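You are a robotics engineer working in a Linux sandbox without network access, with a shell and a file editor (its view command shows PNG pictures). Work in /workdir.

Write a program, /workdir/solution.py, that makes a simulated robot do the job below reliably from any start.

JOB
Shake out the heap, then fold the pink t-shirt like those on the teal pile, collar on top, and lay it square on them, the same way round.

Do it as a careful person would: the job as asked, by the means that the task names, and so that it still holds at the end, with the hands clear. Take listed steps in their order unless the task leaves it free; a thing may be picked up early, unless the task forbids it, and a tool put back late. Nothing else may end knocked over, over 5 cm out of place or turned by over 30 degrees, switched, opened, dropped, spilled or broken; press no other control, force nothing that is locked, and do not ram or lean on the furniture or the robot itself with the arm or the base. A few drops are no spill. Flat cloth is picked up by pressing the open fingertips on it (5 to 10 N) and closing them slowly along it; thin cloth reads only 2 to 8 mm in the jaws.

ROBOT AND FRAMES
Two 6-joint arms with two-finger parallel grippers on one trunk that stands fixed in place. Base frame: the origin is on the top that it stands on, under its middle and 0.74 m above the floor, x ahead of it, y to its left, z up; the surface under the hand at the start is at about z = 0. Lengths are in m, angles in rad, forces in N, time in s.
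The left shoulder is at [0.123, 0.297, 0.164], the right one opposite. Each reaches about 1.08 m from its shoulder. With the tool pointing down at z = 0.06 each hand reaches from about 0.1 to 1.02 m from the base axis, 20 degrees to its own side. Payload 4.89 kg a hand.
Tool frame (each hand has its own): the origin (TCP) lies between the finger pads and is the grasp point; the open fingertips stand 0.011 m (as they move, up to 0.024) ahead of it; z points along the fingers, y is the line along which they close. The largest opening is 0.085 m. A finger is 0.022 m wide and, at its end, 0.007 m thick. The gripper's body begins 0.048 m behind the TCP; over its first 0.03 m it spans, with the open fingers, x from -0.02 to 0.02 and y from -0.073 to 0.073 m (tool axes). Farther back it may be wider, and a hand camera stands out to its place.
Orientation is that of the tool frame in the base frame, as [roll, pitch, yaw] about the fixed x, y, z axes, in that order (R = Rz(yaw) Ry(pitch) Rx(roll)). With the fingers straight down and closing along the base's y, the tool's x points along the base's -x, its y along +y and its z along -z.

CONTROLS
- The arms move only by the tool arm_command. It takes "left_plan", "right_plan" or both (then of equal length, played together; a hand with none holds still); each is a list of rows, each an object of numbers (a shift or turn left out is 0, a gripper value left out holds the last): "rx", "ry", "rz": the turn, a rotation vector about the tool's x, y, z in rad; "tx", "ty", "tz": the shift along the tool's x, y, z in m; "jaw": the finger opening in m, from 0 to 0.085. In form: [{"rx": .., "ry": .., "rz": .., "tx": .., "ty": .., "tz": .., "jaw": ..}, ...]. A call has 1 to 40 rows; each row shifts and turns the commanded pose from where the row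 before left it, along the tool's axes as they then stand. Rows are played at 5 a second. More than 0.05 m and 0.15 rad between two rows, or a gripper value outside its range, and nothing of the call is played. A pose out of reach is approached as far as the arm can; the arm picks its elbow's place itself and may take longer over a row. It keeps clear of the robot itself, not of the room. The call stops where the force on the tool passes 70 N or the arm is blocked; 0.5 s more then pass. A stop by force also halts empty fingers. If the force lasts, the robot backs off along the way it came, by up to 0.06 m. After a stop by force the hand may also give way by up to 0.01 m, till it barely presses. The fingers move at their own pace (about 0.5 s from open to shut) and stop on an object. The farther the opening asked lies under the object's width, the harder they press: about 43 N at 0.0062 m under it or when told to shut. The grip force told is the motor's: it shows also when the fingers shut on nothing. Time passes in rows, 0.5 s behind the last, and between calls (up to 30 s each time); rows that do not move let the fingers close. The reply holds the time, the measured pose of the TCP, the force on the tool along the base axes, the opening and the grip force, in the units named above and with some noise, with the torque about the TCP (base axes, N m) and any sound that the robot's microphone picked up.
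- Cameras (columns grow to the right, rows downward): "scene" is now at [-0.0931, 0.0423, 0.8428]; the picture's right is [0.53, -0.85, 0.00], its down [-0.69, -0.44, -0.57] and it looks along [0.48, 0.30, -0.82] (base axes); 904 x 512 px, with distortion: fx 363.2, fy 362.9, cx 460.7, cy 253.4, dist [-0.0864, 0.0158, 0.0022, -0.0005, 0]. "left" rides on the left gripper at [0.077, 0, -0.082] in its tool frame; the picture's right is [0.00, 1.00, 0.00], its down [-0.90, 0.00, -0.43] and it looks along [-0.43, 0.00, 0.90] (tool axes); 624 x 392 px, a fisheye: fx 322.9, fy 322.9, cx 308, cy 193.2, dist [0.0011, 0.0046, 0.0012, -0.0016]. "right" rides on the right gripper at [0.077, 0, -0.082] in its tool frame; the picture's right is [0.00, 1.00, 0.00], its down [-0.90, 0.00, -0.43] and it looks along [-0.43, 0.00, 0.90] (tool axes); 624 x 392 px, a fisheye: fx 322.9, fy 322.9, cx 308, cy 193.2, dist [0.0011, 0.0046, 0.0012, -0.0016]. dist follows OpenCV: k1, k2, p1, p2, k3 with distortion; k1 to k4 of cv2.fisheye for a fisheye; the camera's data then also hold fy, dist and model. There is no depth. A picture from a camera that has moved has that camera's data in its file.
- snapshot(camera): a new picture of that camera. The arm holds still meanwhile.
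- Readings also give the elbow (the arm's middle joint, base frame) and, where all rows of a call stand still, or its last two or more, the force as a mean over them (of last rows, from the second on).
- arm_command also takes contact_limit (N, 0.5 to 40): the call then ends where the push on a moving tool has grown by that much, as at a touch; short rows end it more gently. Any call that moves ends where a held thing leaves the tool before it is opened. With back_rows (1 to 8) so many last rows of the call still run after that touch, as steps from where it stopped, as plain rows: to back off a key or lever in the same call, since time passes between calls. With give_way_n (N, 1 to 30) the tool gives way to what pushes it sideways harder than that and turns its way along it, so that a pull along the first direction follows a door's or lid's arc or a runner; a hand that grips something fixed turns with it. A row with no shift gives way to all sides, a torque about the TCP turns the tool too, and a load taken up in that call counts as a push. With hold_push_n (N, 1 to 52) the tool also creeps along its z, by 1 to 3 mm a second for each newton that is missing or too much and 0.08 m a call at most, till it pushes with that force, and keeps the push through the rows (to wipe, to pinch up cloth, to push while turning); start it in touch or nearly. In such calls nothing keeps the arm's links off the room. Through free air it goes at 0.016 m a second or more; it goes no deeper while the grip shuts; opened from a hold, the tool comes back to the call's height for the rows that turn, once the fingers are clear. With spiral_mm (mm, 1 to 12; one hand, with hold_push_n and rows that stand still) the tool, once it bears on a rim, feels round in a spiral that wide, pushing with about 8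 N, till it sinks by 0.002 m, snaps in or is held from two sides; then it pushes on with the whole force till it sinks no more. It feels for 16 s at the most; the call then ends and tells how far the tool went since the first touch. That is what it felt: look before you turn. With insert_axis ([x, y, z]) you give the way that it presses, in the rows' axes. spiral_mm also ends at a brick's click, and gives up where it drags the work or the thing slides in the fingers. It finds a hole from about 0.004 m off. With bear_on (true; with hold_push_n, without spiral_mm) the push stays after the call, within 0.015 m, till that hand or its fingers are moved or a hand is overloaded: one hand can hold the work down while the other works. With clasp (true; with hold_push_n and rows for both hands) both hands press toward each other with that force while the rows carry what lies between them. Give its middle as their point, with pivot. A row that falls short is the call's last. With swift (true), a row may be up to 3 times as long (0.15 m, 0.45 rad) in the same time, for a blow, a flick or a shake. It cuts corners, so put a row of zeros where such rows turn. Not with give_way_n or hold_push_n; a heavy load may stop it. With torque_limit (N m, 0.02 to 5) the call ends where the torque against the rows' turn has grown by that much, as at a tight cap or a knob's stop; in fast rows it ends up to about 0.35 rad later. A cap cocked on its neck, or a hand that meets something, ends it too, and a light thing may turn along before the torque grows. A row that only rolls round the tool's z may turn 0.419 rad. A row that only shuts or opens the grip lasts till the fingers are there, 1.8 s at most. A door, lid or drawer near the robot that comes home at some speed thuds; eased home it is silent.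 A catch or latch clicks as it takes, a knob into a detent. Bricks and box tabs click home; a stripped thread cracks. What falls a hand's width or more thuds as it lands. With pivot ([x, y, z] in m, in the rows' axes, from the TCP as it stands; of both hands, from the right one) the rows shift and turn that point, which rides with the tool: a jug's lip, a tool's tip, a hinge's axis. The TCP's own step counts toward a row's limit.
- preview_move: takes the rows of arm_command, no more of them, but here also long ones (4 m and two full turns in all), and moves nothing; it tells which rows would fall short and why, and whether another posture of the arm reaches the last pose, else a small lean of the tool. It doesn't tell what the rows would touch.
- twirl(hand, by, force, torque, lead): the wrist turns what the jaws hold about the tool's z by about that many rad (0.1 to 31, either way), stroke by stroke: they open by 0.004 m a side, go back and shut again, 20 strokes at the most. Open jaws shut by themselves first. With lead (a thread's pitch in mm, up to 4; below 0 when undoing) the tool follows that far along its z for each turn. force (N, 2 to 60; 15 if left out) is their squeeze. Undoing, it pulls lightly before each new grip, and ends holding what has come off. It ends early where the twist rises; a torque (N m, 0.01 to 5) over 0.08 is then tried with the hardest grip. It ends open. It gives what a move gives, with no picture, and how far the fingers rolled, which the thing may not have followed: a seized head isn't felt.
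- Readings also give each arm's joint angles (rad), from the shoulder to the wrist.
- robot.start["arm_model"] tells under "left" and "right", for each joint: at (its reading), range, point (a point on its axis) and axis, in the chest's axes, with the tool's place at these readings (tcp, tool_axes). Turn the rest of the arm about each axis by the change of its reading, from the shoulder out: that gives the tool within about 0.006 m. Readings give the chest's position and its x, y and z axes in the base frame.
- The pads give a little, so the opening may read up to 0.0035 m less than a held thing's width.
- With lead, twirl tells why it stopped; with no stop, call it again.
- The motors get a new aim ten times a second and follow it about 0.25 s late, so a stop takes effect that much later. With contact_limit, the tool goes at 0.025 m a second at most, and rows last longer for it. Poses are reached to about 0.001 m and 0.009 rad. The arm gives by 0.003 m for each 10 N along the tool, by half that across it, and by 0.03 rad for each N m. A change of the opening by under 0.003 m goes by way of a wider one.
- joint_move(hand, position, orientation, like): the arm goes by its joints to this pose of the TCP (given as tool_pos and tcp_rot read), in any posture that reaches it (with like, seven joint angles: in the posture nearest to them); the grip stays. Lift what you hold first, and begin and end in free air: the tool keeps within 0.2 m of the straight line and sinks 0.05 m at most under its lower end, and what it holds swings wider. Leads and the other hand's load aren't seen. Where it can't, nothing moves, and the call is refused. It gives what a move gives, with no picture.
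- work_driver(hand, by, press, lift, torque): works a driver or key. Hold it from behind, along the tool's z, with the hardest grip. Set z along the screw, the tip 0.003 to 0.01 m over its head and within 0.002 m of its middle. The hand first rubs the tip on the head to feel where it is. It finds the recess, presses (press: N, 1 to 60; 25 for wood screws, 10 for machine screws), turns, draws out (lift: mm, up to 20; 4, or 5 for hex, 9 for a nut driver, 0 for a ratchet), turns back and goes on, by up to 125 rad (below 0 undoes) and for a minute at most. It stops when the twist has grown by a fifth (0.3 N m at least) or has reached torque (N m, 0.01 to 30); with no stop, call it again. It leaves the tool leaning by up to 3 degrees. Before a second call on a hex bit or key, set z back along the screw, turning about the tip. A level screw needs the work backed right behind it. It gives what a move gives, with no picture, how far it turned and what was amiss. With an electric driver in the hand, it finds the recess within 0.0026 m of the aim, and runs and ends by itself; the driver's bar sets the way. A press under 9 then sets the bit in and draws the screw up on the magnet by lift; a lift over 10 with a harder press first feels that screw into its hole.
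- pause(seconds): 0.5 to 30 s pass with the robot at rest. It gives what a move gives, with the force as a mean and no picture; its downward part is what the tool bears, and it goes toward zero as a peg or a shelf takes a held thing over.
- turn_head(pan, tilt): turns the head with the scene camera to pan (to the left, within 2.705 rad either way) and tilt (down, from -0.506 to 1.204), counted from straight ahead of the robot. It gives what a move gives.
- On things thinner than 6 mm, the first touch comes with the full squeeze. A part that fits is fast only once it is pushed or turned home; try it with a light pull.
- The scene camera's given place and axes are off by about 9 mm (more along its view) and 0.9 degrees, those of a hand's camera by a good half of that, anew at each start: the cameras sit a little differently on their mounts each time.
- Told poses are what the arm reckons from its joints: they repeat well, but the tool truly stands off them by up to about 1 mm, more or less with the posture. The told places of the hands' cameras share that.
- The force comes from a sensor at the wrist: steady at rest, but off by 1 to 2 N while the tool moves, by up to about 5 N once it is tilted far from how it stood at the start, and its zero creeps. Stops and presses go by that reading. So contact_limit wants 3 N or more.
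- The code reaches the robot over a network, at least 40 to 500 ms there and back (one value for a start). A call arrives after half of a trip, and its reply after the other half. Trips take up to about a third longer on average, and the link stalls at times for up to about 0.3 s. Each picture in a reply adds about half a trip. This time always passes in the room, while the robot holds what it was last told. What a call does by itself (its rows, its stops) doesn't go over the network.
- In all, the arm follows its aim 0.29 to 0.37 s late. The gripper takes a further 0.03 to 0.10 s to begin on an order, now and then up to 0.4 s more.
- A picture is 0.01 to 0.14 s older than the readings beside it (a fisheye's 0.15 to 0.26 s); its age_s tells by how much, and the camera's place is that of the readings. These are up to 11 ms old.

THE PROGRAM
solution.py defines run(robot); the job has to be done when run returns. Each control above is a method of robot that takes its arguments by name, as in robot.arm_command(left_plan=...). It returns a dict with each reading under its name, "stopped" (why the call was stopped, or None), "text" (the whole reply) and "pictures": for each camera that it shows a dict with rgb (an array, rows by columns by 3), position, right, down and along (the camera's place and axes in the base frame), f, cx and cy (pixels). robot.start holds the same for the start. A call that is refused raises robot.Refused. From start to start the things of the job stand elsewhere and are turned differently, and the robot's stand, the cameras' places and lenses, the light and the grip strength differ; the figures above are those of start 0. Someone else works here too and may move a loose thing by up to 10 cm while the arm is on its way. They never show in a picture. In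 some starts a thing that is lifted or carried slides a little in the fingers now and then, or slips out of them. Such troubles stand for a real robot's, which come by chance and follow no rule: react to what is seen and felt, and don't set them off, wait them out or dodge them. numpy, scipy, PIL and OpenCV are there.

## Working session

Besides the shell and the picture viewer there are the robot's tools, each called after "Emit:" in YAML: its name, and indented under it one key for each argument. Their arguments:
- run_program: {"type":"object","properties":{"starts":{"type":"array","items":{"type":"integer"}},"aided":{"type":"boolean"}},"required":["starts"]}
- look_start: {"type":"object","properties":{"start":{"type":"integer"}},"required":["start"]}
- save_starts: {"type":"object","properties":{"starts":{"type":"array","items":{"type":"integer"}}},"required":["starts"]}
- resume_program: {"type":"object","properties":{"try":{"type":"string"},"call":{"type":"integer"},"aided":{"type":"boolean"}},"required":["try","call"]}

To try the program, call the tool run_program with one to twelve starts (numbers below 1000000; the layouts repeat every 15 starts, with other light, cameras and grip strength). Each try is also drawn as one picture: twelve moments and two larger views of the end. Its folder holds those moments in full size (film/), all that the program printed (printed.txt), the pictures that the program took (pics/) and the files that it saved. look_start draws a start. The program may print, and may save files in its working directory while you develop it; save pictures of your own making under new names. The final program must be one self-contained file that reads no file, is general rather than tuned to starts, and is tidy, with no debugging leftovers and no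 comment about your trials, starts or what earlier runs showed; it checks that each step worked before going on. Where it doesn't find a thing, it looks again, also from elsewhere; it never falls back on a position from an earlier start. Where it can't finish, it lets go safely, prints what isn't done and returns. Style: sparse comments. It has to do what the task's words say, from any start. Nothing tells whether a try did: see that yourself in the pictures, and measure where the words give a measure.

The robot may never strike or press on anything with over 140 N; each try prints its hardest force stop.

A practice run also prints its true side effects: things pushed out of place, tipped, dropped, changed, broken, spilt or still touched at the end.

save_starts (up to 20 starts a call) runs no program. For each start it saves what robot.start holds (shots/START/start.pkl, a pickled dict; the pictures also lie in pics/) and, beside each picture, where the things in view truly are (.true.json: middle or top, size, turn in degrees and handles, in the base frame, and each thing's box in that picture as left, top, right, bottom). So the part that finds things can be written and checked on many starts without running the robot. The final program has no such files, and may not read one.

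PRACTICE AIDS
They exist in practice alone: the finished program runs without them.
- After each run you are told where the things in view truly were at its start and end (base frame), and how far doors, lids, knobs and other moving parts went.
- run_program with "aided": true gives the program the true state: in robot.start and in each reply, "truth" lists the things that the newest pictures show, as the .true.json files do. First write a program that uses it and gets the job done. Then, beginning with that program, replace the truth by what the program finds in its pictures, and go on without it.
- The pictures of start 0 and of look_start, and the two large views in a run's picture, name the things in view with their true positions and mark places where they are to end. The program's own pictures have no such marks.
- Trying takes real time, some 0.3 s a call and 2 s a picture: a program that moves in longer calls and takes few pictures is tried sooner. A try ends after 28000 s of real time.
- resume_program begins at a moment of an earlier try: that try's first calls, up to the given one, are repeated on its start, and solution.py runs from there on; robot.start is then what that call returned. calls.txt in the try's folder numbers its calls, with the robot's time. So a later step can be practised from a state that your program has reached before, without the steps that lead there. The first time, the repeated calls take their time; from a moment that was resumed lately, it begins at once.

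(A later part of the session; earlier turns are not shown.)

View /tmp/a.png

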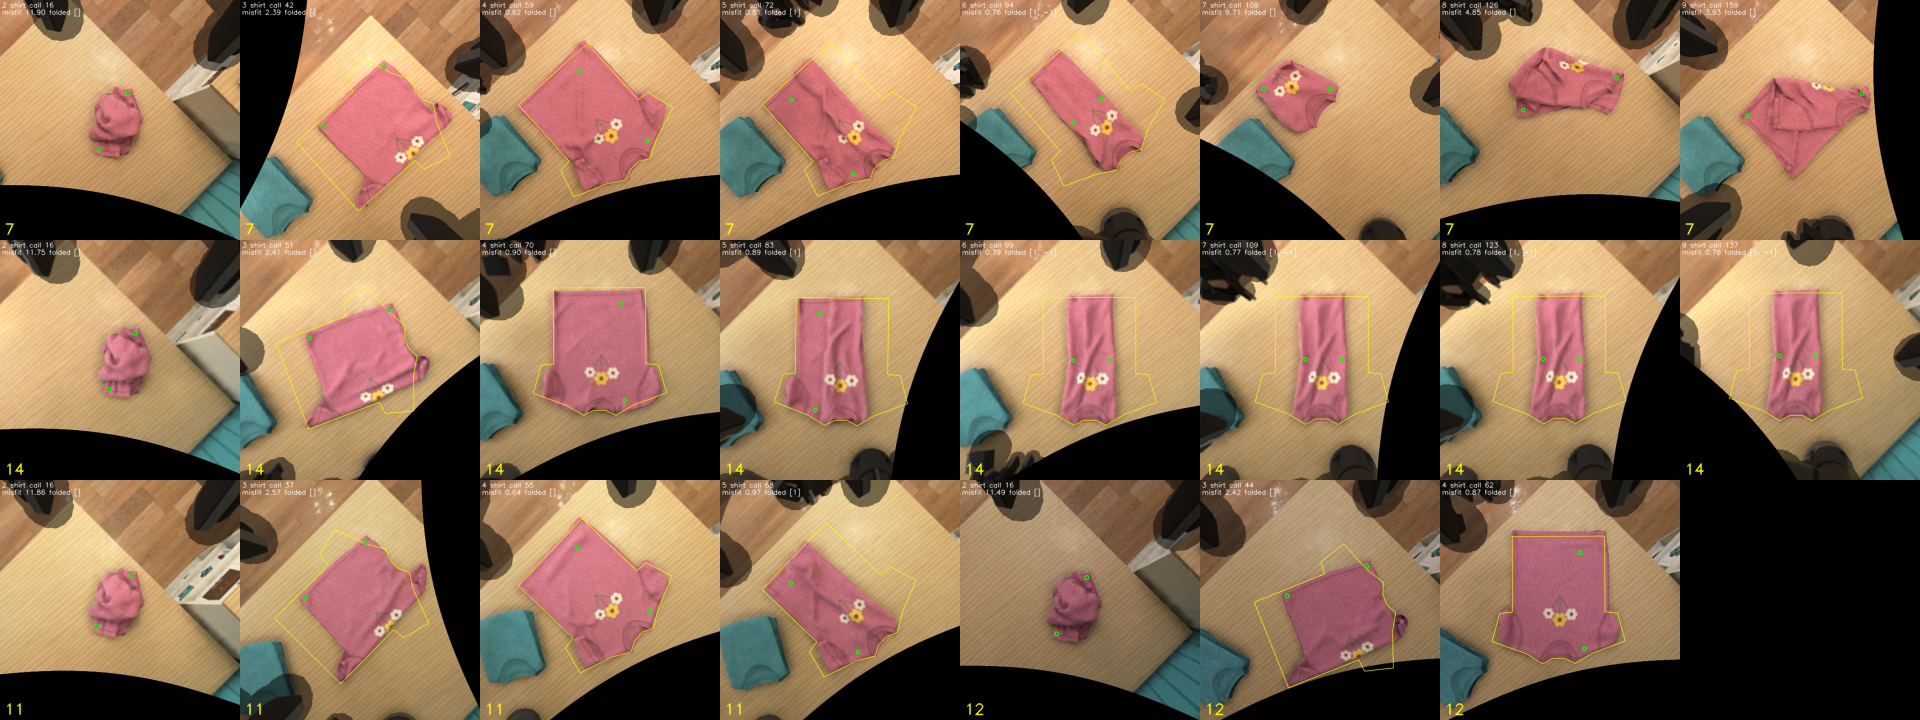

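View /workdir/runs/016_start7/film.png

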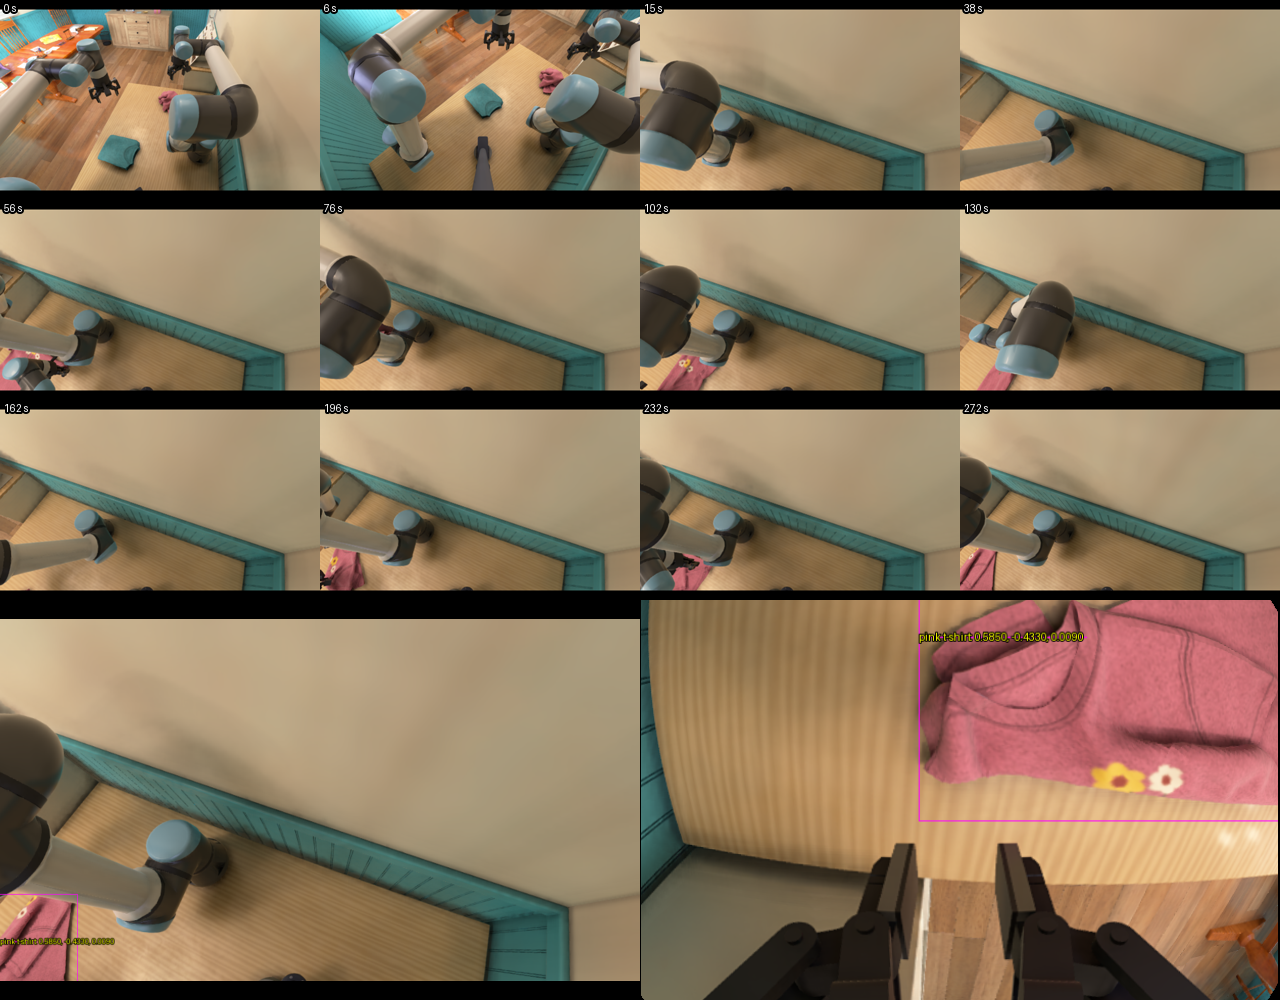

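```bash
cd /workdir/dev; cat build.sh; wc -l src/*; cat src/p0_head.py src/p1_arm.py
```

```text
cd /workdir/dev; cat src/p[0-9]*.py > ../solution.py
if [ "$1" != final ]; then cat src/z_dev.py >> ../solution.py; [ -n "$1" ] && echo "$1" >> ../solution.py; fi
python -m py_compile ../solution.py; rm -rf ../__pycache__
   66 src/p0_head.py
   69 src/p1_arm.py
  148 src/p2_plan.py
  104 src/p3_vision.py
  140 src/p4_cloth.py
  104 src/p5_hands.py
  541 src/p6_job.py
  234 src/z_dev.py
 1406 total
"""Shakes out a pink t-shirt, folds it and lays it on the teal pile.

A hand's state is (x, y, z, yaw, tilt, roll): the point between its fingertips, the heading that its
camera looks toward, a lean about the closing line and a lean across it. Index 0 is left, 1 is right.
"""
import itertools
from collections import namedtuple

import cv2
import numpy as np
from scipy import linalg, ndimage, optimize
from scipy.spatial.transform import Rotation

SIDES = ("left", "right")
UP = np.array([0.0, 0.0, 1.0])
TIP = 0.02
STEPS = 14


class Trouble(Exception):
    """A step didn't work."""


class NoWay(Trouble):
    """No route was found; nothing has moved."""


class Moved(Trouble):
    """A thing no longer lies where it was seen."""


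def unit(v):
    return v / (np.linalg.norm(v, axis=-1, keepdims=True) + 1e-12)


def dot(a, b):
    return np.sum(a * b, axis=-1)


def wrap(angle):
    return (angle + np.pi) % (2 * np.pi) - np.pi


def heading(v):
    return np.arctan2(v[..., 1], v[..., 0])


def toward(angle):
    return np.stack([np.cos(angle), np.sin(angle)], -1)


def place(pose, points):
    """Points given as (along, to the left) of a pose (x, y, heading), in the base frame."""
    points = np.asarray(points, float)
    return pose[:2] + points[..., :1] * toward(pose[2]) + points[..., 1:] * toward(pose[2] + np.pi / 2)


def local(pose, points):
    d = np.asarray(points, float) - pose[:2]
    return np.stack([d @ toward(pose[2]), d @ toward(pose[2] + np.pi / 2)], -1)


def box(along, across, n=5):
    return np.stack(np.meshgrid(np.linspace(*along, n), np.linspace(*across, n)), -1).reshape(-1, 2)


# ---------------------------------------------------------------- arms

def tool_pose(state):
    angles = state[..., 3:].reshape(-1, 3) * [1, -1, 1]
    axes = Rotation.from_euler("ZYX", angles).as_matrix().reshape(state.shape[:-1] + (3, 3)) * [-1, 1, -1]
    return state[..., :3] - TIP * axes[..., 2], axes


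def gaps(a, ra, b, rb):
    squares = dot(a, a)[..., None] + dot(b, b)[..., None, :] - 2 * a @ np.swapaxes(b, -1, -2)
    return np.sqrt(np.maximum(squares, 1e-9)) - ra[..., None] - rb[..., None, :]


class Arm:
    """Inverse kinematics of one arm, and its shape as a chain of balls."""
    RADII = np.repeat([0.065, 0.068, 0.052, 0.066, 0.056, 0.045, 0.046, 0.03, 0.02, 0.024],
                      [3, 2, 4, 2, 1, 5, 9, 2, 2, 1])
    ROOT, ELBOW, WRIST, HAND, FINGERS = 5, 12, 17, 24, slice(28, 30)

    def __init__(self, model, chest):
        points, tcp = np.array(model["point"]) + chest, np.array(model["tcp"]) + chest
        across, wrist = np.array(model["axis"][1]), np.array(model["axis"][5])
        self.base = points[0]
        self.side = np.sign(self.base[1])
        self.shoulder = abs((points[1] - points[0]) @ across)
        self.offset = abs((points[5] - points[0]) @ across)
        self.upper = np.linalg.norm(np.cross(points[3] - points[1], across))
        self.fore = np.linalg.norm(np.cross(points[4] - points[3], across))
        self.link = abs((points[6] - points[5]) @ wrist)
        self.hand = np.linalg.norm(np.cross(tcp - points[5], wrist))
        self.limits = np.array(model["range"])[[0, 1, 3, 4, 5, 6]] + [0.1, -0.1]
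        self.limits[4] = 0.4, np.pi - 0.4

    def solve(self, state):
        """Joint angles, how far the wrist lies outside its reach (two ways), and the balls' centres."""
        tcp, axes = tool_pose(state)
        x, y, z = axes[..., 0], axes[..., 1], axes[..., 2]
        wrist = tcp - self.hand * z
        d = wrist - self.base
        radius = np.hypot(d[..., 0], d[..., 1])
        swing = heading(d) + self.side * np.arcsin(np.minimum(self.offset / radius, 1))
        ahead = np.stack([np.cos(swing), np.sin(swing), 0 * swing], -1)
        inward = -self.side * np.cross(UP, ahead)
        link = unit(np.cross(z, np.cross(UP, ahead)))
        knuckle = wrist - self.link * link
        out, up = dot(knuckle - self.base, ahead), knuckle[..., 2] - self.base[2]
        reach = np.hypot(out, up)
        bend = np.arccos(np.clip((reach ** 2 - self.upper ** 2 - self.fore ** 2) / (2 * self.upper * self.fore), -1, 1))
        lift = np.arctan2(out, up) - np.arctan2(self.fore * np.sin(bend), self.upper + self.fore * np.cos(bend))
        joints = np.stack([-self.side * swing, lift, bend, lift + bend + np.arctan2(link[..., 2], dot(link, ahead)),
                           np.arccos(np.clip(dot(z, inward), -1, 1)),
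                           self.side * np.arctan2(dot(np.cross(link, x), z), -dot(link, x))], -1)
        base = self.base + 0 * ahead
        elbow = base + self.upper * (ahead * np.sin(lift)[..., None] + UP * np.cos(lift)[..., None])
        fore_end = knuckle - self.offset * inward

        def chain(a, b, n):
            return [a + (b - a) * t for t in np.linspace(0, 1, n)]

        balls = (chain(base - 0.12 * UP, base + 0.02 * UP, 3) + [base + 0.07 * inward, base + 0.155 * inward]
                 + chain(base + self.shoulder * inward, elbow + self.shoulder * inward, 6)[1:-1]
                 + [elbow + k * inward for k in (0.155, 0.08, 0.015)] + chain(elbow, fore_end, 7)[1:-1]
                 + chain(fore_end - 0.02 * inward, knuckle, 3) + [knuckle - 0.03 * link, wrist]
                 + chain(wrist - 0.02 * z, tcp - 0.09 * z, 4) + [tcp - 0.05 * z + k * y for k in (0.04, -0.04)]
                 + [tcp + k * y for k in (0.018, -0.018)] + [tcp + 0.08 * x - 0.088 * z])
        beyond = np.stack([reach - (self.upper + self.fore - 0.025), self.offset + 0.05 - radius], -1)
        return joints, beyond, np.stack(balls, -2)
```

```bash
cd /workdir/dev; cat src/p2_plan.py src/p3_vision.py
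```

```text
# ---------------------------------------------------------------- planning

# The camera post as balls (x, y, z, radius).
POST = np.array([[0, 0, 0.04, 0.055], [0.02, 0, 0.1, 0.035], [-0.07, 0, 0.1, 0.04], [-0.16, 0, 0.84, 0.11]]
                + [[-0.16 * t, 0, 0.1 + 0.7 * t, 0.028] for t in np.linspace(0, 1, 12)])

# How firmly each number of a hand's state is held to its aim.
FREE = np.array([0.3, 0.3, 0.5, 0.02, 0.05, 0.05])
LOOSE = np.array([2, 2, 2, 0.1, 0.1, 0.1])
CARRY = np.array([1, 1, 10, 0.1, 0.1, 0.1])
TRACK = np.array([100, 100, 100, 0.2, 0.15, 0.15])
NEAR = np.array([100, 100, 100, 0.5, 0.2, 0.3])
CORNER = np.array([100, 100, 100, 0.3, 0.3, 30])
CREASE = np.array([100, 100, 100, 1.5, 0.3, 30])
FIXED = np.full(6, 100.0)

Knot = namedtuple("Knot", "aim firm span floor hang sight")


def knot(aim, firm, span=0.0, floor=0.0, hang=0.0, sight=(0, 0, 0, 0)):
    """An aim for both hands. They stay span apart and above floor, cloth of length hang dangles from them,
    and sight is (x, y, left, right): the radius round a point that each arm is to leave in view from above."""
    return Knot(np.array(aim, float), firm + np.zeros((2, 6)), span, floor + np.zeros(2), hang + np.zeros(2),
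                np.array(sight, float))


class Route:
    """A chain of knots. After planning, states holds what the hands are to do at each of them."""

    def __init__(self, start):
        self.knots = [knot(start, FIXED, floor=-1)]
        self.states, self.cost, self.strain = None, np.inf, np.inf
        self.marks = {"start": 0}

    def to(self, aim, firm, way=None, mark=None, **limits):
        last, aim = self.knots[-1].aim, np.array(aim, float)
        change = aim - last
        count = int(max(np.linalg.norm(change[:, :3], axis=1).max() / 0.085, abs(change[:, 3:]).max() / 0.4)) + 1
        passing = {**limits, "sight": (0, 0, 0, 0)}
        self.knots += [knot(last + change * k / count, firm if way is None else way, **passing) for k in range(1, count)]
        self.knots.append(knot(aim, firm, **limits))
        self.marks[mark] = len(self.knots) - 1
        return self

    @property
    def end(self):
        return self.knots[-1].aim.copy()


class Planner:
    """Bends routes, as far as their firmness allows, till the arms clear each other and the room."""
    SMOOTH = np.array([1, 1, 1, 0.15, 0.3, 0.3])
    WEIGHT, ALLOWED = 30, 0.008

    def __init__(self, arms, table):
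        self.arms, self.table = arms, table
        self.random = np.random.default_rng(0)

    def strains(self, states, knots):
        """By how many metres each rule is broken; states are (..., knot, hand, 6)."""
        r, parts, bodies = Arm.RADII, [], []
        for i, arm in enumerate(self.arms):
            joints, beyond, balls = arm.solve(states[..., i, :])
            bodies.append(balls)
            height, tip = balls[..., 2], states[..., i, :3]
            past = self.table.past(balls) + r[:, None]
            overhang = 0.04 + 0.3 * np.maximum(height - r - 0.2, 0) + 3 * np.maximum(height - r - 0.5, 0)
            overhang[..., :Arm.ELBOW] = 1
            cloth = tip[..., None, :] - UP * (knots.hang[:, i, None] * np.linspace(0.1, 1, 5))[..., None]
            cloth_room = np.where(knots.hang[:, i, None] > 0, 0.02, -1) + np.zeros(5)
            sight = knots.sight[:, 2 + i, None]
            aside = np.linalg.norm(balls[..., :2] - knots.sight[:, None, :2], axis=-1) - r
            parts += [0.2 * (joints - arm.limits[:, 1]), 0.2 * (arm.limits[:, 0] - joints), beyond,
                      0.03 - gaps(balls[..., Arm.WRIST + 2:, :], r[Arm.WRIST + 2:], balls[..., :9, :], r[:9]).min(-1),
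                      0.01 - gaps(balls[..., Arm.HAND:, :], r[Arm.HAND:], balls[..., 12:18, :], r[12:18]).min(-1),
                      0.015 - gaps(balls, r, POST[:, :3], POST[:, 3]).min(-1),
                      (past - np.where(self.table.walls, -0.03, overhang[..., None])).max(-1)[..., Arm.ROOT:],
                      np.delete(r + 0.025 - height, Arm.FINGERS, -1)[..., Arm.ROOT:],
                      (knots.floor[:, i] - tip[..., 2])[..., None],
                      -gaps(cloth, cloth_room, balls[..., :9, :], r[:9]).min(-1),
                      0.1 * (sight > 0) * (sight * (1.1 - height / 0.7) - aside)[..., 3:]]
        between = 0.02 - gaps(bodies[0], r, bodies[1], r)
        apart = states[..., 0, :3] - states[..., 1, :3]
        off_span = (knots.span > 0)[:, None] * np.stack([np.linalg.norm(apart, axis=-1) - knots.span, apart[..., 2]], -1)
        return np.concatenate([np.maximum(np.concatenate(parts + [between.max(-1), between.max(-2)], -1), 0), off_span], -1)

    def relax(self, knots, chained, rounds, start=None):
        """Damped Gauss-Newton on all knots; unless chained, each is solved by itself."""
        knots = Knot(*map(np.array, zip(*knots)))
        count, aim, firm = len(knots.aim), knots.aim.reshape(-1, 12), knots.firm.reshape(-1, 12) ** 2
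        smooth = np.tile(self.SMOOTH, 2) ** 2 * chained
        links = np.diff(np.eye(count if chained else 1), axis=0)
        links = links.T @ links
        probes = np.vstack([np.zeros(12), 1e-4 * np.eye(12)])[:, None]

        def strains(x):
            return self.WEIGHT * self.strains(x.reshape(x.shape[:-1] + (2, 6)), knots)

        def costs(x):
            each = (strains(x) ** 2).sum(-1) + (firm * (x - aim) ** 2).sum(-1)
            each[..., 1:] += (smooth * np.diff(x, axis=-2) ** 2).sum(-1)
            return each

        x = aim.copy() if start is None else start.reshape(-1, 12)
        shares = np.array([1, 0.5, 0.2, 0.06, 0])[:, None, None]
        for _ in range(rounds):
            values = strains(x + probes)
            slopes = np.moveaxis((values[1:] - values[0]) / 1e-4, 0, 1)
            blocks = slopes @ slopes.transpose(0, 2, 1) + (firm + 0.01)[:, None] * np.eye(12)
            pull = (slopes @ values[0][..., None])[..., 0] + firm * (x - aim)
            if chained:
                matrix = linalg.block_diag(*blocks) + np.kron(links, np.diag(smooth))
                step = np.linalg.solve(matrix, (pull + links @ x * smooth).ravel()).reshape(-1, 12)
            else:
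                step = np.linalg.solve(blocks, pull[..., None])[..., 0]
            size = abs(step * np.tile([3, 3, 3, 1, 1, 1], 2)).max(None if chained else 1, keepdims=True)
            tries = x - shares * step / np.maximum(size / 0.5, 1)
            each = costs(tries)
            best = np.full(count, each.sum(1).argmin()) if chained else each.argmin(0)
            x, cost = tries[best, np.arange(count)], each[best, np.arange(count)]
            if each[-1].sum() - cost.sum() < 1e-3 * cost.sum():
                break
        return x.reshape(-1, 2, 6), cost, abs(strains(x)).max(-1) / self.WEIGHT

    def judge(self, groups):
        """A quick cost for each group of separate knots."""
        knots = [k for group in groups for k in group]
        cost = np.concatenate([self.relax(knots[k:k + 200], False, 10)[1] for k in range(0, len(knots), 200)])
        return np.add.reduceat(cost, np.cumsum([0] + [len(group) for group in groups[:-1]]))

    def plan(self, route, retries=0):
        """Each retry begins from the best of many postures at the knot that was most strained."""
        start, index = None, np.arange(len(route.knots))
        for left in range(retries, -1, -1):
            route.states, cost, strain = self.relax(route.knots, True, 40, start)
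            strain[:2] -= strain[0]
            joints = [arm.solve(route.states[:, i])[0] for i, arm in enumerate(self.arms)]
            route.strain = strain.max() + (abs(np.diff(joints, axis=1)).max() > 1.5)
            route.cost = cost[1:].sum() if route.strain < self.ALLOWED else np.inf
            if route.cost < np.inf or not left:
                return route
            worst = strain.argmax()
            scatter = self.random.normal(0, [0, 0, 0, 0.35, 0.35, 0.35], (40, 2, 6))
            tries, costs, _ = self.relax([route.knots[worst]] * 40, False, 15, route.knots[worst].aim + scatter)
            window = np.exp(-((index - worst) / 5) ** 2) * (index > 0)
            start = route.states + window[:, None, None] * (tries[costs.argmin()] - route.states[worst])


# ---------------------------------------------------------------- pictures

def project(camera, points):
    d = np.asarray(points, float) - camera["position"]
    x, y, z = (d @ np.asarray(camera[axis]) for axis in ("right", "down", "along"))
    k = camera["dist"]
    if camera["model"] == "fisheye":
        r = np.hypot(x, y) + 1e-12
        t = np.arctan2(r, z)
        scale = t * np.polyval([k[3], k[2], k[1], k[0], 1], t * t) / r
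        u, v, valid = x * scale, y * scale, t < 1.1
    else:
        a, b = x / np.maximum(z, 1e-3), y / np.maximum(z, 1e-3)
        r2 = a * a + b * b
        scale = np.polyval([k[4], k[1], k[0], 1], r2)
        u = a * scale + 2 * k[2] * a * b + k[3] * (r2 + 2 * a * a)
        v = b * scale + 2 * k[3] * a * b + k[2] * (r2 + 2 * b * b)
        valid = (z > 0.02) & (r2 < 2.6)
    pixels = np.stack([camera["f"] * u + camera["cx"], camera["fy"] * v + camera["cy"]], -1)
    return np.where(valid[..., None], pixels, -1e4)


class View:
    """A picture redrawn from above on the plane at height z. Rows run along x and columns along y."""

    def __init__(self, camera, balls, centre, half, step=0.0015, z=0.005):
        self.step, self.origin = step, np.asarray(centre, float)[:2] - half
        cells = np.arange(int(2 * half / step))
        self.xy = self.origin + step * np.stack(np.meshgrid(cells, cells, indexing="ij"), -1)
        pixels = project(camera, np.dstack([self.xy, np.full(self.xy.shape[:2], z)])).astype(np.float32)
        clear = np.full(camera["rgb"].shape[:2], 255, np.uint8)
        ring = toward(np.linspace(0, 2 * np.pi, 16))
        for *ball, radius in balls:
            ray = np.array(ball) - camera["position"]
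            if np.linalg.norm(ray) > 1.5 * radius:
                a = unit(np.cross(ray, camera["right"]))
                rim = project(camera, ball + 1.1 * radius * ring @ [a, unit(np.cross(ray, a))])
                if (rim[:, 0] > -1e4).sum() > 2:
                    cv2.fillConvexPoly(clear, cv2.convexHull(rim[rim[:, 0] > -1e4].astype(np.int32)), 0)
        self.rgb = cv2.remap(np.ascontiguousarray(camera["rgb"]), pixels, None, cv2.INTER_CUBIC).astype(np.float32)
        self.seen = cv2.remap(clear, pixels, None, cv2.INTER_LINEAR) == 255
        smooth = cv2.GaussianBlur(self.rgb, (0, 0), 0.8)
        self.hue, self.saturation, self.value = np.moveaxis(cv2.cvtColor(smooth / 255, cv2.COLOR_RGB2HSV), -1, 0)

    def at(self, image, points):
        cells = np.moveaxis((np.asarray(points) - self.origin) / self.step, -1, 0)
        return ndimage.map_coordinates(image.astype(np.float32), cells, order=1, mode="nearest")

    def pink(self):
        return (((self.hue > 300) | (self.hue < 8)) & (self.saturation > 0.2) & (self.value > 0.1)) & self.seen

    def teal(self):
        return (abs(self.hue - 178) < 38) & (self.saturation > 0.15) & self.seen


class Table:
    """The table top as a rectangle, and which of its edges stand against a wall."""

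    def __init__(self, views):
        view = views[0]
        seen = np.sum([v.seen for v in views], 0)

        def mean(images):
            return np.sum([image * v.seen for image, v in zip(images, views)], 0) / np.maximum(seen, 1)

        teal = mean([v.teal() for v in views])
        hue, saturation = mean([v.hue for v in views]), mean([v.saturation for v in views])
        near = (seen > 0) & (np.linalg.norm(view.xy - [0.15, 0], axis=-1) < 0.25) & (abs(hue - 35) < 20)
        if near.sum() < 50:
            raise Trouble("the table isn't in view")
        redder, paler = np.median(hue[near]) - hue, np.median(saturation[near]) - saturation
        unlike = np.hypot(np.maximum(redder / 3.6, -redder / 40), np.maximum(paler / 0.15, -paler / 0.35))
        likeness = np.clip(2.4 - 2.4 * unlike, -2, 1) * (seen > 0)
        likeness[mean([v.pink() for v in views]) + teal > 0.2] = 0
        labels = ndimage.label(teal > 0.6)[0]
        panel = (teal > 0.6) & (np.bincount(labels.ravel())[labels] * view.step ** 2 > 0.08)
        radius, bearing = np.linalg.norm(view.xy, axis=-1), np.degrees(heading(view.xy)).astype(int) % 360
        nearest = np.full(360, np.inf)
        np.minimum.at(nearest, bearing[panel], radius[panel])
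        likeness[radius >= nearest[bearing]] = -2
        line = np.arange(-1.2, 1.2, 0.01)
        grid = np.stack(np.meshgrid(line, line, indexing="ij"), -1)
        zero, best = len(line) // 2, -np.inf
        for turn in np.radians(np.arange(-45, 45, 1.0)):
            turned = view.at(likeness, place(np.array([0, 0, turn]), grid))
            spans = [slice(zero - 5, zero + 30), slice(zero - 30, zero + 30)]
            for axis in (0, 1, 0, 1, 0, 1):
                sums = np.cumsum(turned[:, spans[1]].sum(1) if axis == 0 else turned[spans[0]].sum(0))
                spans[axis] = slice(np.argmin(sums[:zero]) + 1, zero + np.argmax(sums[zero:]) + 1)
            if turned[tuple(spans)].sum() > best:
                best, self.pose = turned[tuple(spans)].sum(), np.array([0, 0, turn])
                self.extent = np.array([[line[s.start] - 0.005, line[s.stop - 1] + 0.005] for s in spans])
        self.normals = toward(self.pose[2] + np.pi * np.array([1, 0, 1.5, 0.5]))
        self.offsets = self.extent.ravel() * [-1, 1, -1, 1]
        past = self.past(view.xy)
        strips = [(past[..., k] > 0.02) & (past[..., k] < 0.09) & (np.delete(past, k, -1).max(-1) < 0) & (seen > 0)
                  for k in range(4)]
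        self.walls = np.array([strip.sum() < 20 or teal[strip].mean() > 0.4 for strip in strips])

    def past(self, points):
        """How far points lie beyond each edge."""
        return points[..., :2] @ self.normals.T - self.offsets
```

```bash
cd /workdir/dev; cat src/p4_cloth.py src/p5_hands.py
```

```text
# ---------------------------------------------------------------- shapes

def mirrored(half):
    half = np.array(half, float)
    return np.vstack([half, half[::-1] * [1, -1]])


def along_line(corners, step=0.012):
    return np.vstack([np.linspace(a, b, int(np.linalg.norm(b - a) / step) + 1, endpoint=False)
                      for a, b in zip(corners[:-1], corners[1:])] + [corners[-1:]])


# A shirt's pose lies midway between the collar's two peaks and heads out of the collar.
LENGTH, HALF_WIDTH = 0.425, 0.154
FOLD_LINE, HALF_LINE = 0.085, 0.216
SHIRT = mirrored([(-0.017, 0.02), (0, 0.054), (-0.034, 0.111), (-0.075, 0.222), (-0.168, 0.196),
                  (-0.172, HALF_WIDTH), (-LENGTH, HALF_WIDTH)])
NECKLINE = along_line(mirrored([(-0.017, 0.02), (0, 0.054), (-0.016, 0.08)])[[2, 1, 0, 5, 4, 3]], 0.006)
SHOULDERS = mirrored(along_line(np.array([(-0.02, 0.087), (-0.034, 0.111), (-0.042, 0.135)])))
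FLANKS = mirrored(along_line(np.array([(-0.21, HALF_WIDTH), (0.04 - LENGTH, HALF_WIDTH)])))
HEM = along_line(np.array([(0.005 - LENGTH, 0.13), (0.005 - LENGTH, -0.13)]))
FOLDED = mirrored([(-0.012, 0.02), (0, 0.05), (-0.024, 0.088), (-0.208, 0.087), (-0.217, 0.075)])
PILE_TOP = 0.04


class Patch:
    """One connected area in a view."""

    def __init__(self, view, mask):
        self.view, self.plain = view, mask
        self.mask = ndimage.binary_fill_holes(ndimage.binary_closing(mask, iterations=2) | mask)
        self.area = self.mask.sum() * view.step ** 2
        self.centre = view.xy[self.mask].mean(0)
        outline = max(cv2.findContours(self.mask.astype(np.uint8), cv2.RETR_EXTERNAL, cv2.CHAIN_APPROX_NONE)[0], key=len)
        self.outline = view.xy[outline[:, 0, 1], outline[:, 0, 0]]
        inner, outer = ndimage.distance_transform_edt(self.mask), ndimage.distance_transform_edt(~self.mask)
        self.distance = (np.where(self.mask, 0.5 - inner, outer - 0.5) * view.step).astype(np.float32)
        hidden = ~ndimage.binary_erosion(view.seen, iterations=2)
        self.cut = hidden[outline[:, 0, 1], outline[:, 0, 0]].mean()

    @classmethod
    def find(cls, view, mask, least=0.004, most=0.3):
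        labels = ndimage.label(ndimage.binary_opening(mask, iterations=1))[0]
        areas = np.bincount(labels.ravel())[1:] * view.step ** 2
        areas[areas > most] = 0
        return cls(view, labels == areas.argmax() + 1) if len(areas) and areas.max() > least else None

    def outside(self, points):
        return self.view.at(self.distance, points)

    def fit(self, points, pose, weights=1.0):
        """The pose near the given one that brings these points onto the outline."""
        return optimize.least_squares(lambda p: weights * self.outside(place(p, points)), pose, loss="soft_l1",
                                      f_scale=0.004, x_scale=[1, 1, 5], diff_step=None, max_nfev=40).x

    def misfit(self, points, pose):
        return np.sqrt(np.mean(self.outside(place(pose, points)) ** 2))

    def inset(self, point, depth):
        """From a corner, a little way into the cloth."""
        near = self.mask & (np.linalg.norm(self.view.xy - point, axis=-1) < 0.045)
        return point + depth * unit((self.view.xy[near].mean(0) if near.any() else self.centre) - point)

    def corners(self):
        """The outline's jutting points and how much of a small disc round each is cloth."""
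        size = int(0.03 / self.view.step)
        disc = cv2.getStructuringElement(cv2.MORPH_ELLIPSE, (2 * size + 1,) * 2).astype(np.float32)
        share = self.view.at(cv2.filter2D(self.mask.astype(np.float32), -1, disc / disc.sum()), self.outline)
        picked = []
        for k in np.argsort(share):
            if share[k] < 0.43 or len(picked) < 3:
                if all(np.linalg.norm(self.outline[k] - self.outline[j]) > 0.045 for j in picked):
                    picked.append(k)
        return self.outline[picked], share[picked]

    def edges(self, pose, along, width=0.012):
        """The left and right edge at these distances along a pose."""
        points = local(pose, self.outline)
        bands = [points[abs(points[:, 0] - a) < width, 1] for a in np.atleast_1d(along)]
        return np.array([(band.max(), band.min()) if len(band) else (0, 0) for band in bands]).T


def shirt_pose(cloth, folded=(), turns=np.arange(12) * np.pi / 6):
    """The best pose of a spread shirt with these sides (1 left, -1 right) folded under, and by how much its
    worst part misses, in units of what is allowed."""
    low, high = (side * (FOLD_LINE + 0.006 if side in folded else 1) for side in (-1, 1))
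    shape, shoulders, flanks, hem = (np.clip(part, [-1, low], [1, high]) for part in (SHIRT, SHOULDERS, FLANKS, HEM))
    points = np.vstack([NECKLINE, shoulders, flanks, hem])
    weights = np.repeat([1.5, 1, 1, 0.4], [len(NECKLINE), len(shoulders), len(flanks), len(hem)])
    weights[np.isin(points[:, 1], (low, high))] = 0.3
    found = []
    for turn in turns:
        pose = np.r_[cloth.centre + 0.21 * toward(turn), turn]
        pose = cloth.fit(points, np.r_[place(pose, [0, -flanks[:, 1].mean()]), turn], weights)
        stray = max(-cv2.pointPolygonTest(shape.astype(np.float32), p, True) for p in local(pose, cloth.outline[::4]))
        found.append((max(cloth.misfit(NECKLINE, pose) / 0.007, cloth.misfit(shoulders, pose) / 0.014,
                          cloth.misfit(flanks, pose) / (0.018 if folded else 0.011), cloth.misfit(hem, pose) / 0.03,
                          stray / 0.035), pose))
    return min(found, key=lambda f: f[0])[::-1]


def hem_poses(cloth):
    """Shirt poses whose hem and lower flanks follow the outline, each with its misfit and its two corners."""
    points = np.vstack([HEM, FLANKS[FLANKS[:, 0] < -0.28]])
    corners, found = cloth.corners()[0], []
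    for a, b in itertools.permutations(corners, 2):
        turn = heading(a - b) - np.pi / 2
        if 0.23 < np.linalg.norm(a - b) < 0.35 and (cloth.centre - a) @ toward(turn) > 0.06:
            pose = cloth.fit(points, np.r_[(a + b) / 2 + LENGTH * toward(turn), turn])
            ends = place(pose, [(-LENGTH, HALF_WIDTH), (-LENGTH, -HALF_WIDTH)])
            off = np.linalg.norm(ends - [a, b], axis=1).mean()
            found.append((cloth.misfit(points, pose) + 0.2 * off, pose, np.array([a, b])))
    return sorted(found, key=lambda f: f[0])


def shows_print(cloth, pose):
    """Whether the flowers of the shirt's front show on its chest."""
    view = cloth.view
    a, b = np.moveaxis(local(pose, view.xy), -1, 0)
    chest = (a > -0.21) & (a < -0.06) & (abs(b) < 0.07) & (cloth.distance < 0.012) & ~cloth.plain
    wood = (cloth.distance > 0.02) & (cloth.distance < 0.06) & view.seen
    strange = (view.saturation < 0.5 * np.median(view.saturation[wood])) | (cloth.distance < -0.002)
    return (chest & strange).sum() * view.step ** 2 > 1.5e-4


def pile_pose(pile):
    """The pose of the top shirt of the pile, and its misfit."""
    points = along_line(np.vstack([FOLDED, FOLDED[:1]]), 0.006)
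    grey = np.log(pile.view.rgb.sum(-1) + 1)
    lines = np.abs(ndimage.gaussian_laplace(grey, 0.003 / pile.view.step))
    arc = toward(np.linspace(0.65, 1.35, 15) * np.pi)
    neck = np.vstack([arc * [r, 0.05] for r in np.linspace(0.03, 0.075, 8)])
    found = []
    for turn in np.arange(0, 2 * np.pi, np.pi / 4):
        pose = pile.fit(points, np.r_[pile.centre + 0.112 * toward(turn), turn])
        here, opposite = (pile.view.at(lines, place(pose, p)).mean() for p in (neck, -neck - [0.217, 0]))
        found.append((pile.misfit(points, pose) - 0.001 * np.clip(np.log(here / opposite), -1, 1), pose))
    return min(found, key=lambda f: f[0])[::-1]


# ---------------------------------------------------------------- moving

class Hands:
    """The robot with its latest readings."""

    def __init__(self, robot):
        self.robot, self.reading = robot, dict(robot.start)
        self.arms = [Arm(robot.start["arm_model"][side], np.array(robot.start["chest position"])) for side in SIDES]
        self.bases = np.array([arm.base[:2] for arm in self.arms])

    def call(self, control, **arguments):
        try:
            reply = getattr(self.robot, control)(**arguments)
        except self.robot.Refused as refusal:
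            raise Trouble(f"{control} was refused: {refusal}")
        self.reading.update(reply)
        return reply

    def unwound(self, states):
        """The same states, each yaw on the turn that the wrist's last joint would be on."""
        states = np.array(states, float)
        for i, arm in enumerate(self.arms):
            joints = arm.solve(states[i])[0]
            near = arm.side * (joints[5] - joints[0])
            states[i, 3] = near + wrap(states[i, 3] - near)
        return states

    @property
    def state(self):
        states = []
        for side in SIDES:
            axes = Rotation.from_euler("xyz", self.reading[side + "_tcp_rot"]).as_matrix()
            angles = Rotation.from_matrix(axes * [-1, 1, -1]).as_euler("ZYX") * [1, -1, 1]
            states.append(np.r_[self.reading[side + "_tool_pos"] + TIP * axes[:, 2], angles])
        return self.unwound(states)

    @property
    def openings(self):
        return np.array([self.reading[side + "_finger_gap"] for side in SIDES])

    @property
    def holding(self):
        return (self.openings > 0.0008) & (self.openings < 0.016)

    def balls(self):
        found = [POST]
        for arm, state, opening in zip(self.arms, self.state, self.openings):
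            tcp, axes = tool_pose(state)
            found.append(np.delete(np.c_[arm.solve(state)[2], Arm.RADII], Arm.FINGERS, 0))
            found += [np.r_[tcp + axes @ [0, y * (opening / 2 + 0.005), z], 0.013]
                      for y in (-1, 1) for z in (0.006, -0.004, -0.014, -0.026)]
        return np.vstack(found)

    def picture(self, camera):
        return self.call("snapshot", camera=camera)["pictures"][camera]

    def rows(self, states):
        tcp, axes = tool_pose(np.array([self.state, *states]))
        back = np.swapaxes(axes[:-1], -1, -2)
        shifts = (back @ np.diff(tcp, axis=0)[..., None])[..., 0]
        turns = Rotation.from_matrix((back @ axes[1:]).reshape(-1, 3, 3)).as_rotvec().reshape(-1, 2, 3)
        return [[dict(zip(("tx", "ty", "tz", "rx", "ry", "rz"), map(float, row))) for row in rows]
                for rows in np.swapaxes(np.dstack([shifts, turns]), 0, 1)]

    def within_reach(self, states):
        left, right = self.rows(states[np.unique(np.linspace(1, len(states) - 1, 40).round().astype(int))])
        left[0]["jaw"] = right[0]["jaw"] = 0.03
        try:
            return "short" not in self.robot.preview_move(left_plan=left, right_plan=right)["text"]
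        except self.robot.Refused:
            return True

    def move(self, states, jaws=(None, None), step=0.04, **options):
        """Goes through these states; returns True if it ended early at a touch that was asked for."""
        last, fine = self.state, []
        for state in states:
            turn = abs(state - last)[:, 3:].sum(1).max()
            count = int(max((np.linalg.norm((state - last)[:, :3], axis=1).max() + TIP * turn) / step, turn / 0.14)) + 1
            fine += [last + (state - last) * (k + 1) / count for k in range(count)]
            last = state
        for k in range(0, len(fine), 40):
            plans = self.rows(fine[k:k + 40])
            for plan, jaw in zip(plans, jaws):
                if jaw is not None:
                    plan[0]["jaw"] = jaw
            reply = self.call("arm_command", left_plan=plans[0], right_plan=plans[1], **options)
            if reply["stopped"] and "contact_limit" in options:
                return True
            if reply["stopped"] or np.linalg.norm((self.state - fine[k:k + 40][-1])[:, :3], axis=1).max() > 0.02:
                raise Trouble(f"a move ended early: {reply['stopped'] or 'out of reach'}")
        return False

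    def command(self, used, rows, **options):
        return self.call("arm_command", **{side + "_plan": rows for side, u in zip(SIDES, used) if u}, **options)

    def open(self, used, opening):
        self.command(used, [{"jaw": opening}])

    def pinch(self, used, opening, push):
        """Presses the open fingertips on the cloth and closes them along it."""
        closing = [{"jaw": opening * share, "rz": 0.012 * (-1) ** k} for k, share in enumerate((0.75, 0.5, 0.25, 0, 0, 0))]
        self.command(used, [{"jaw": opening}] * 2 + closing, hold_push_n=push)
```

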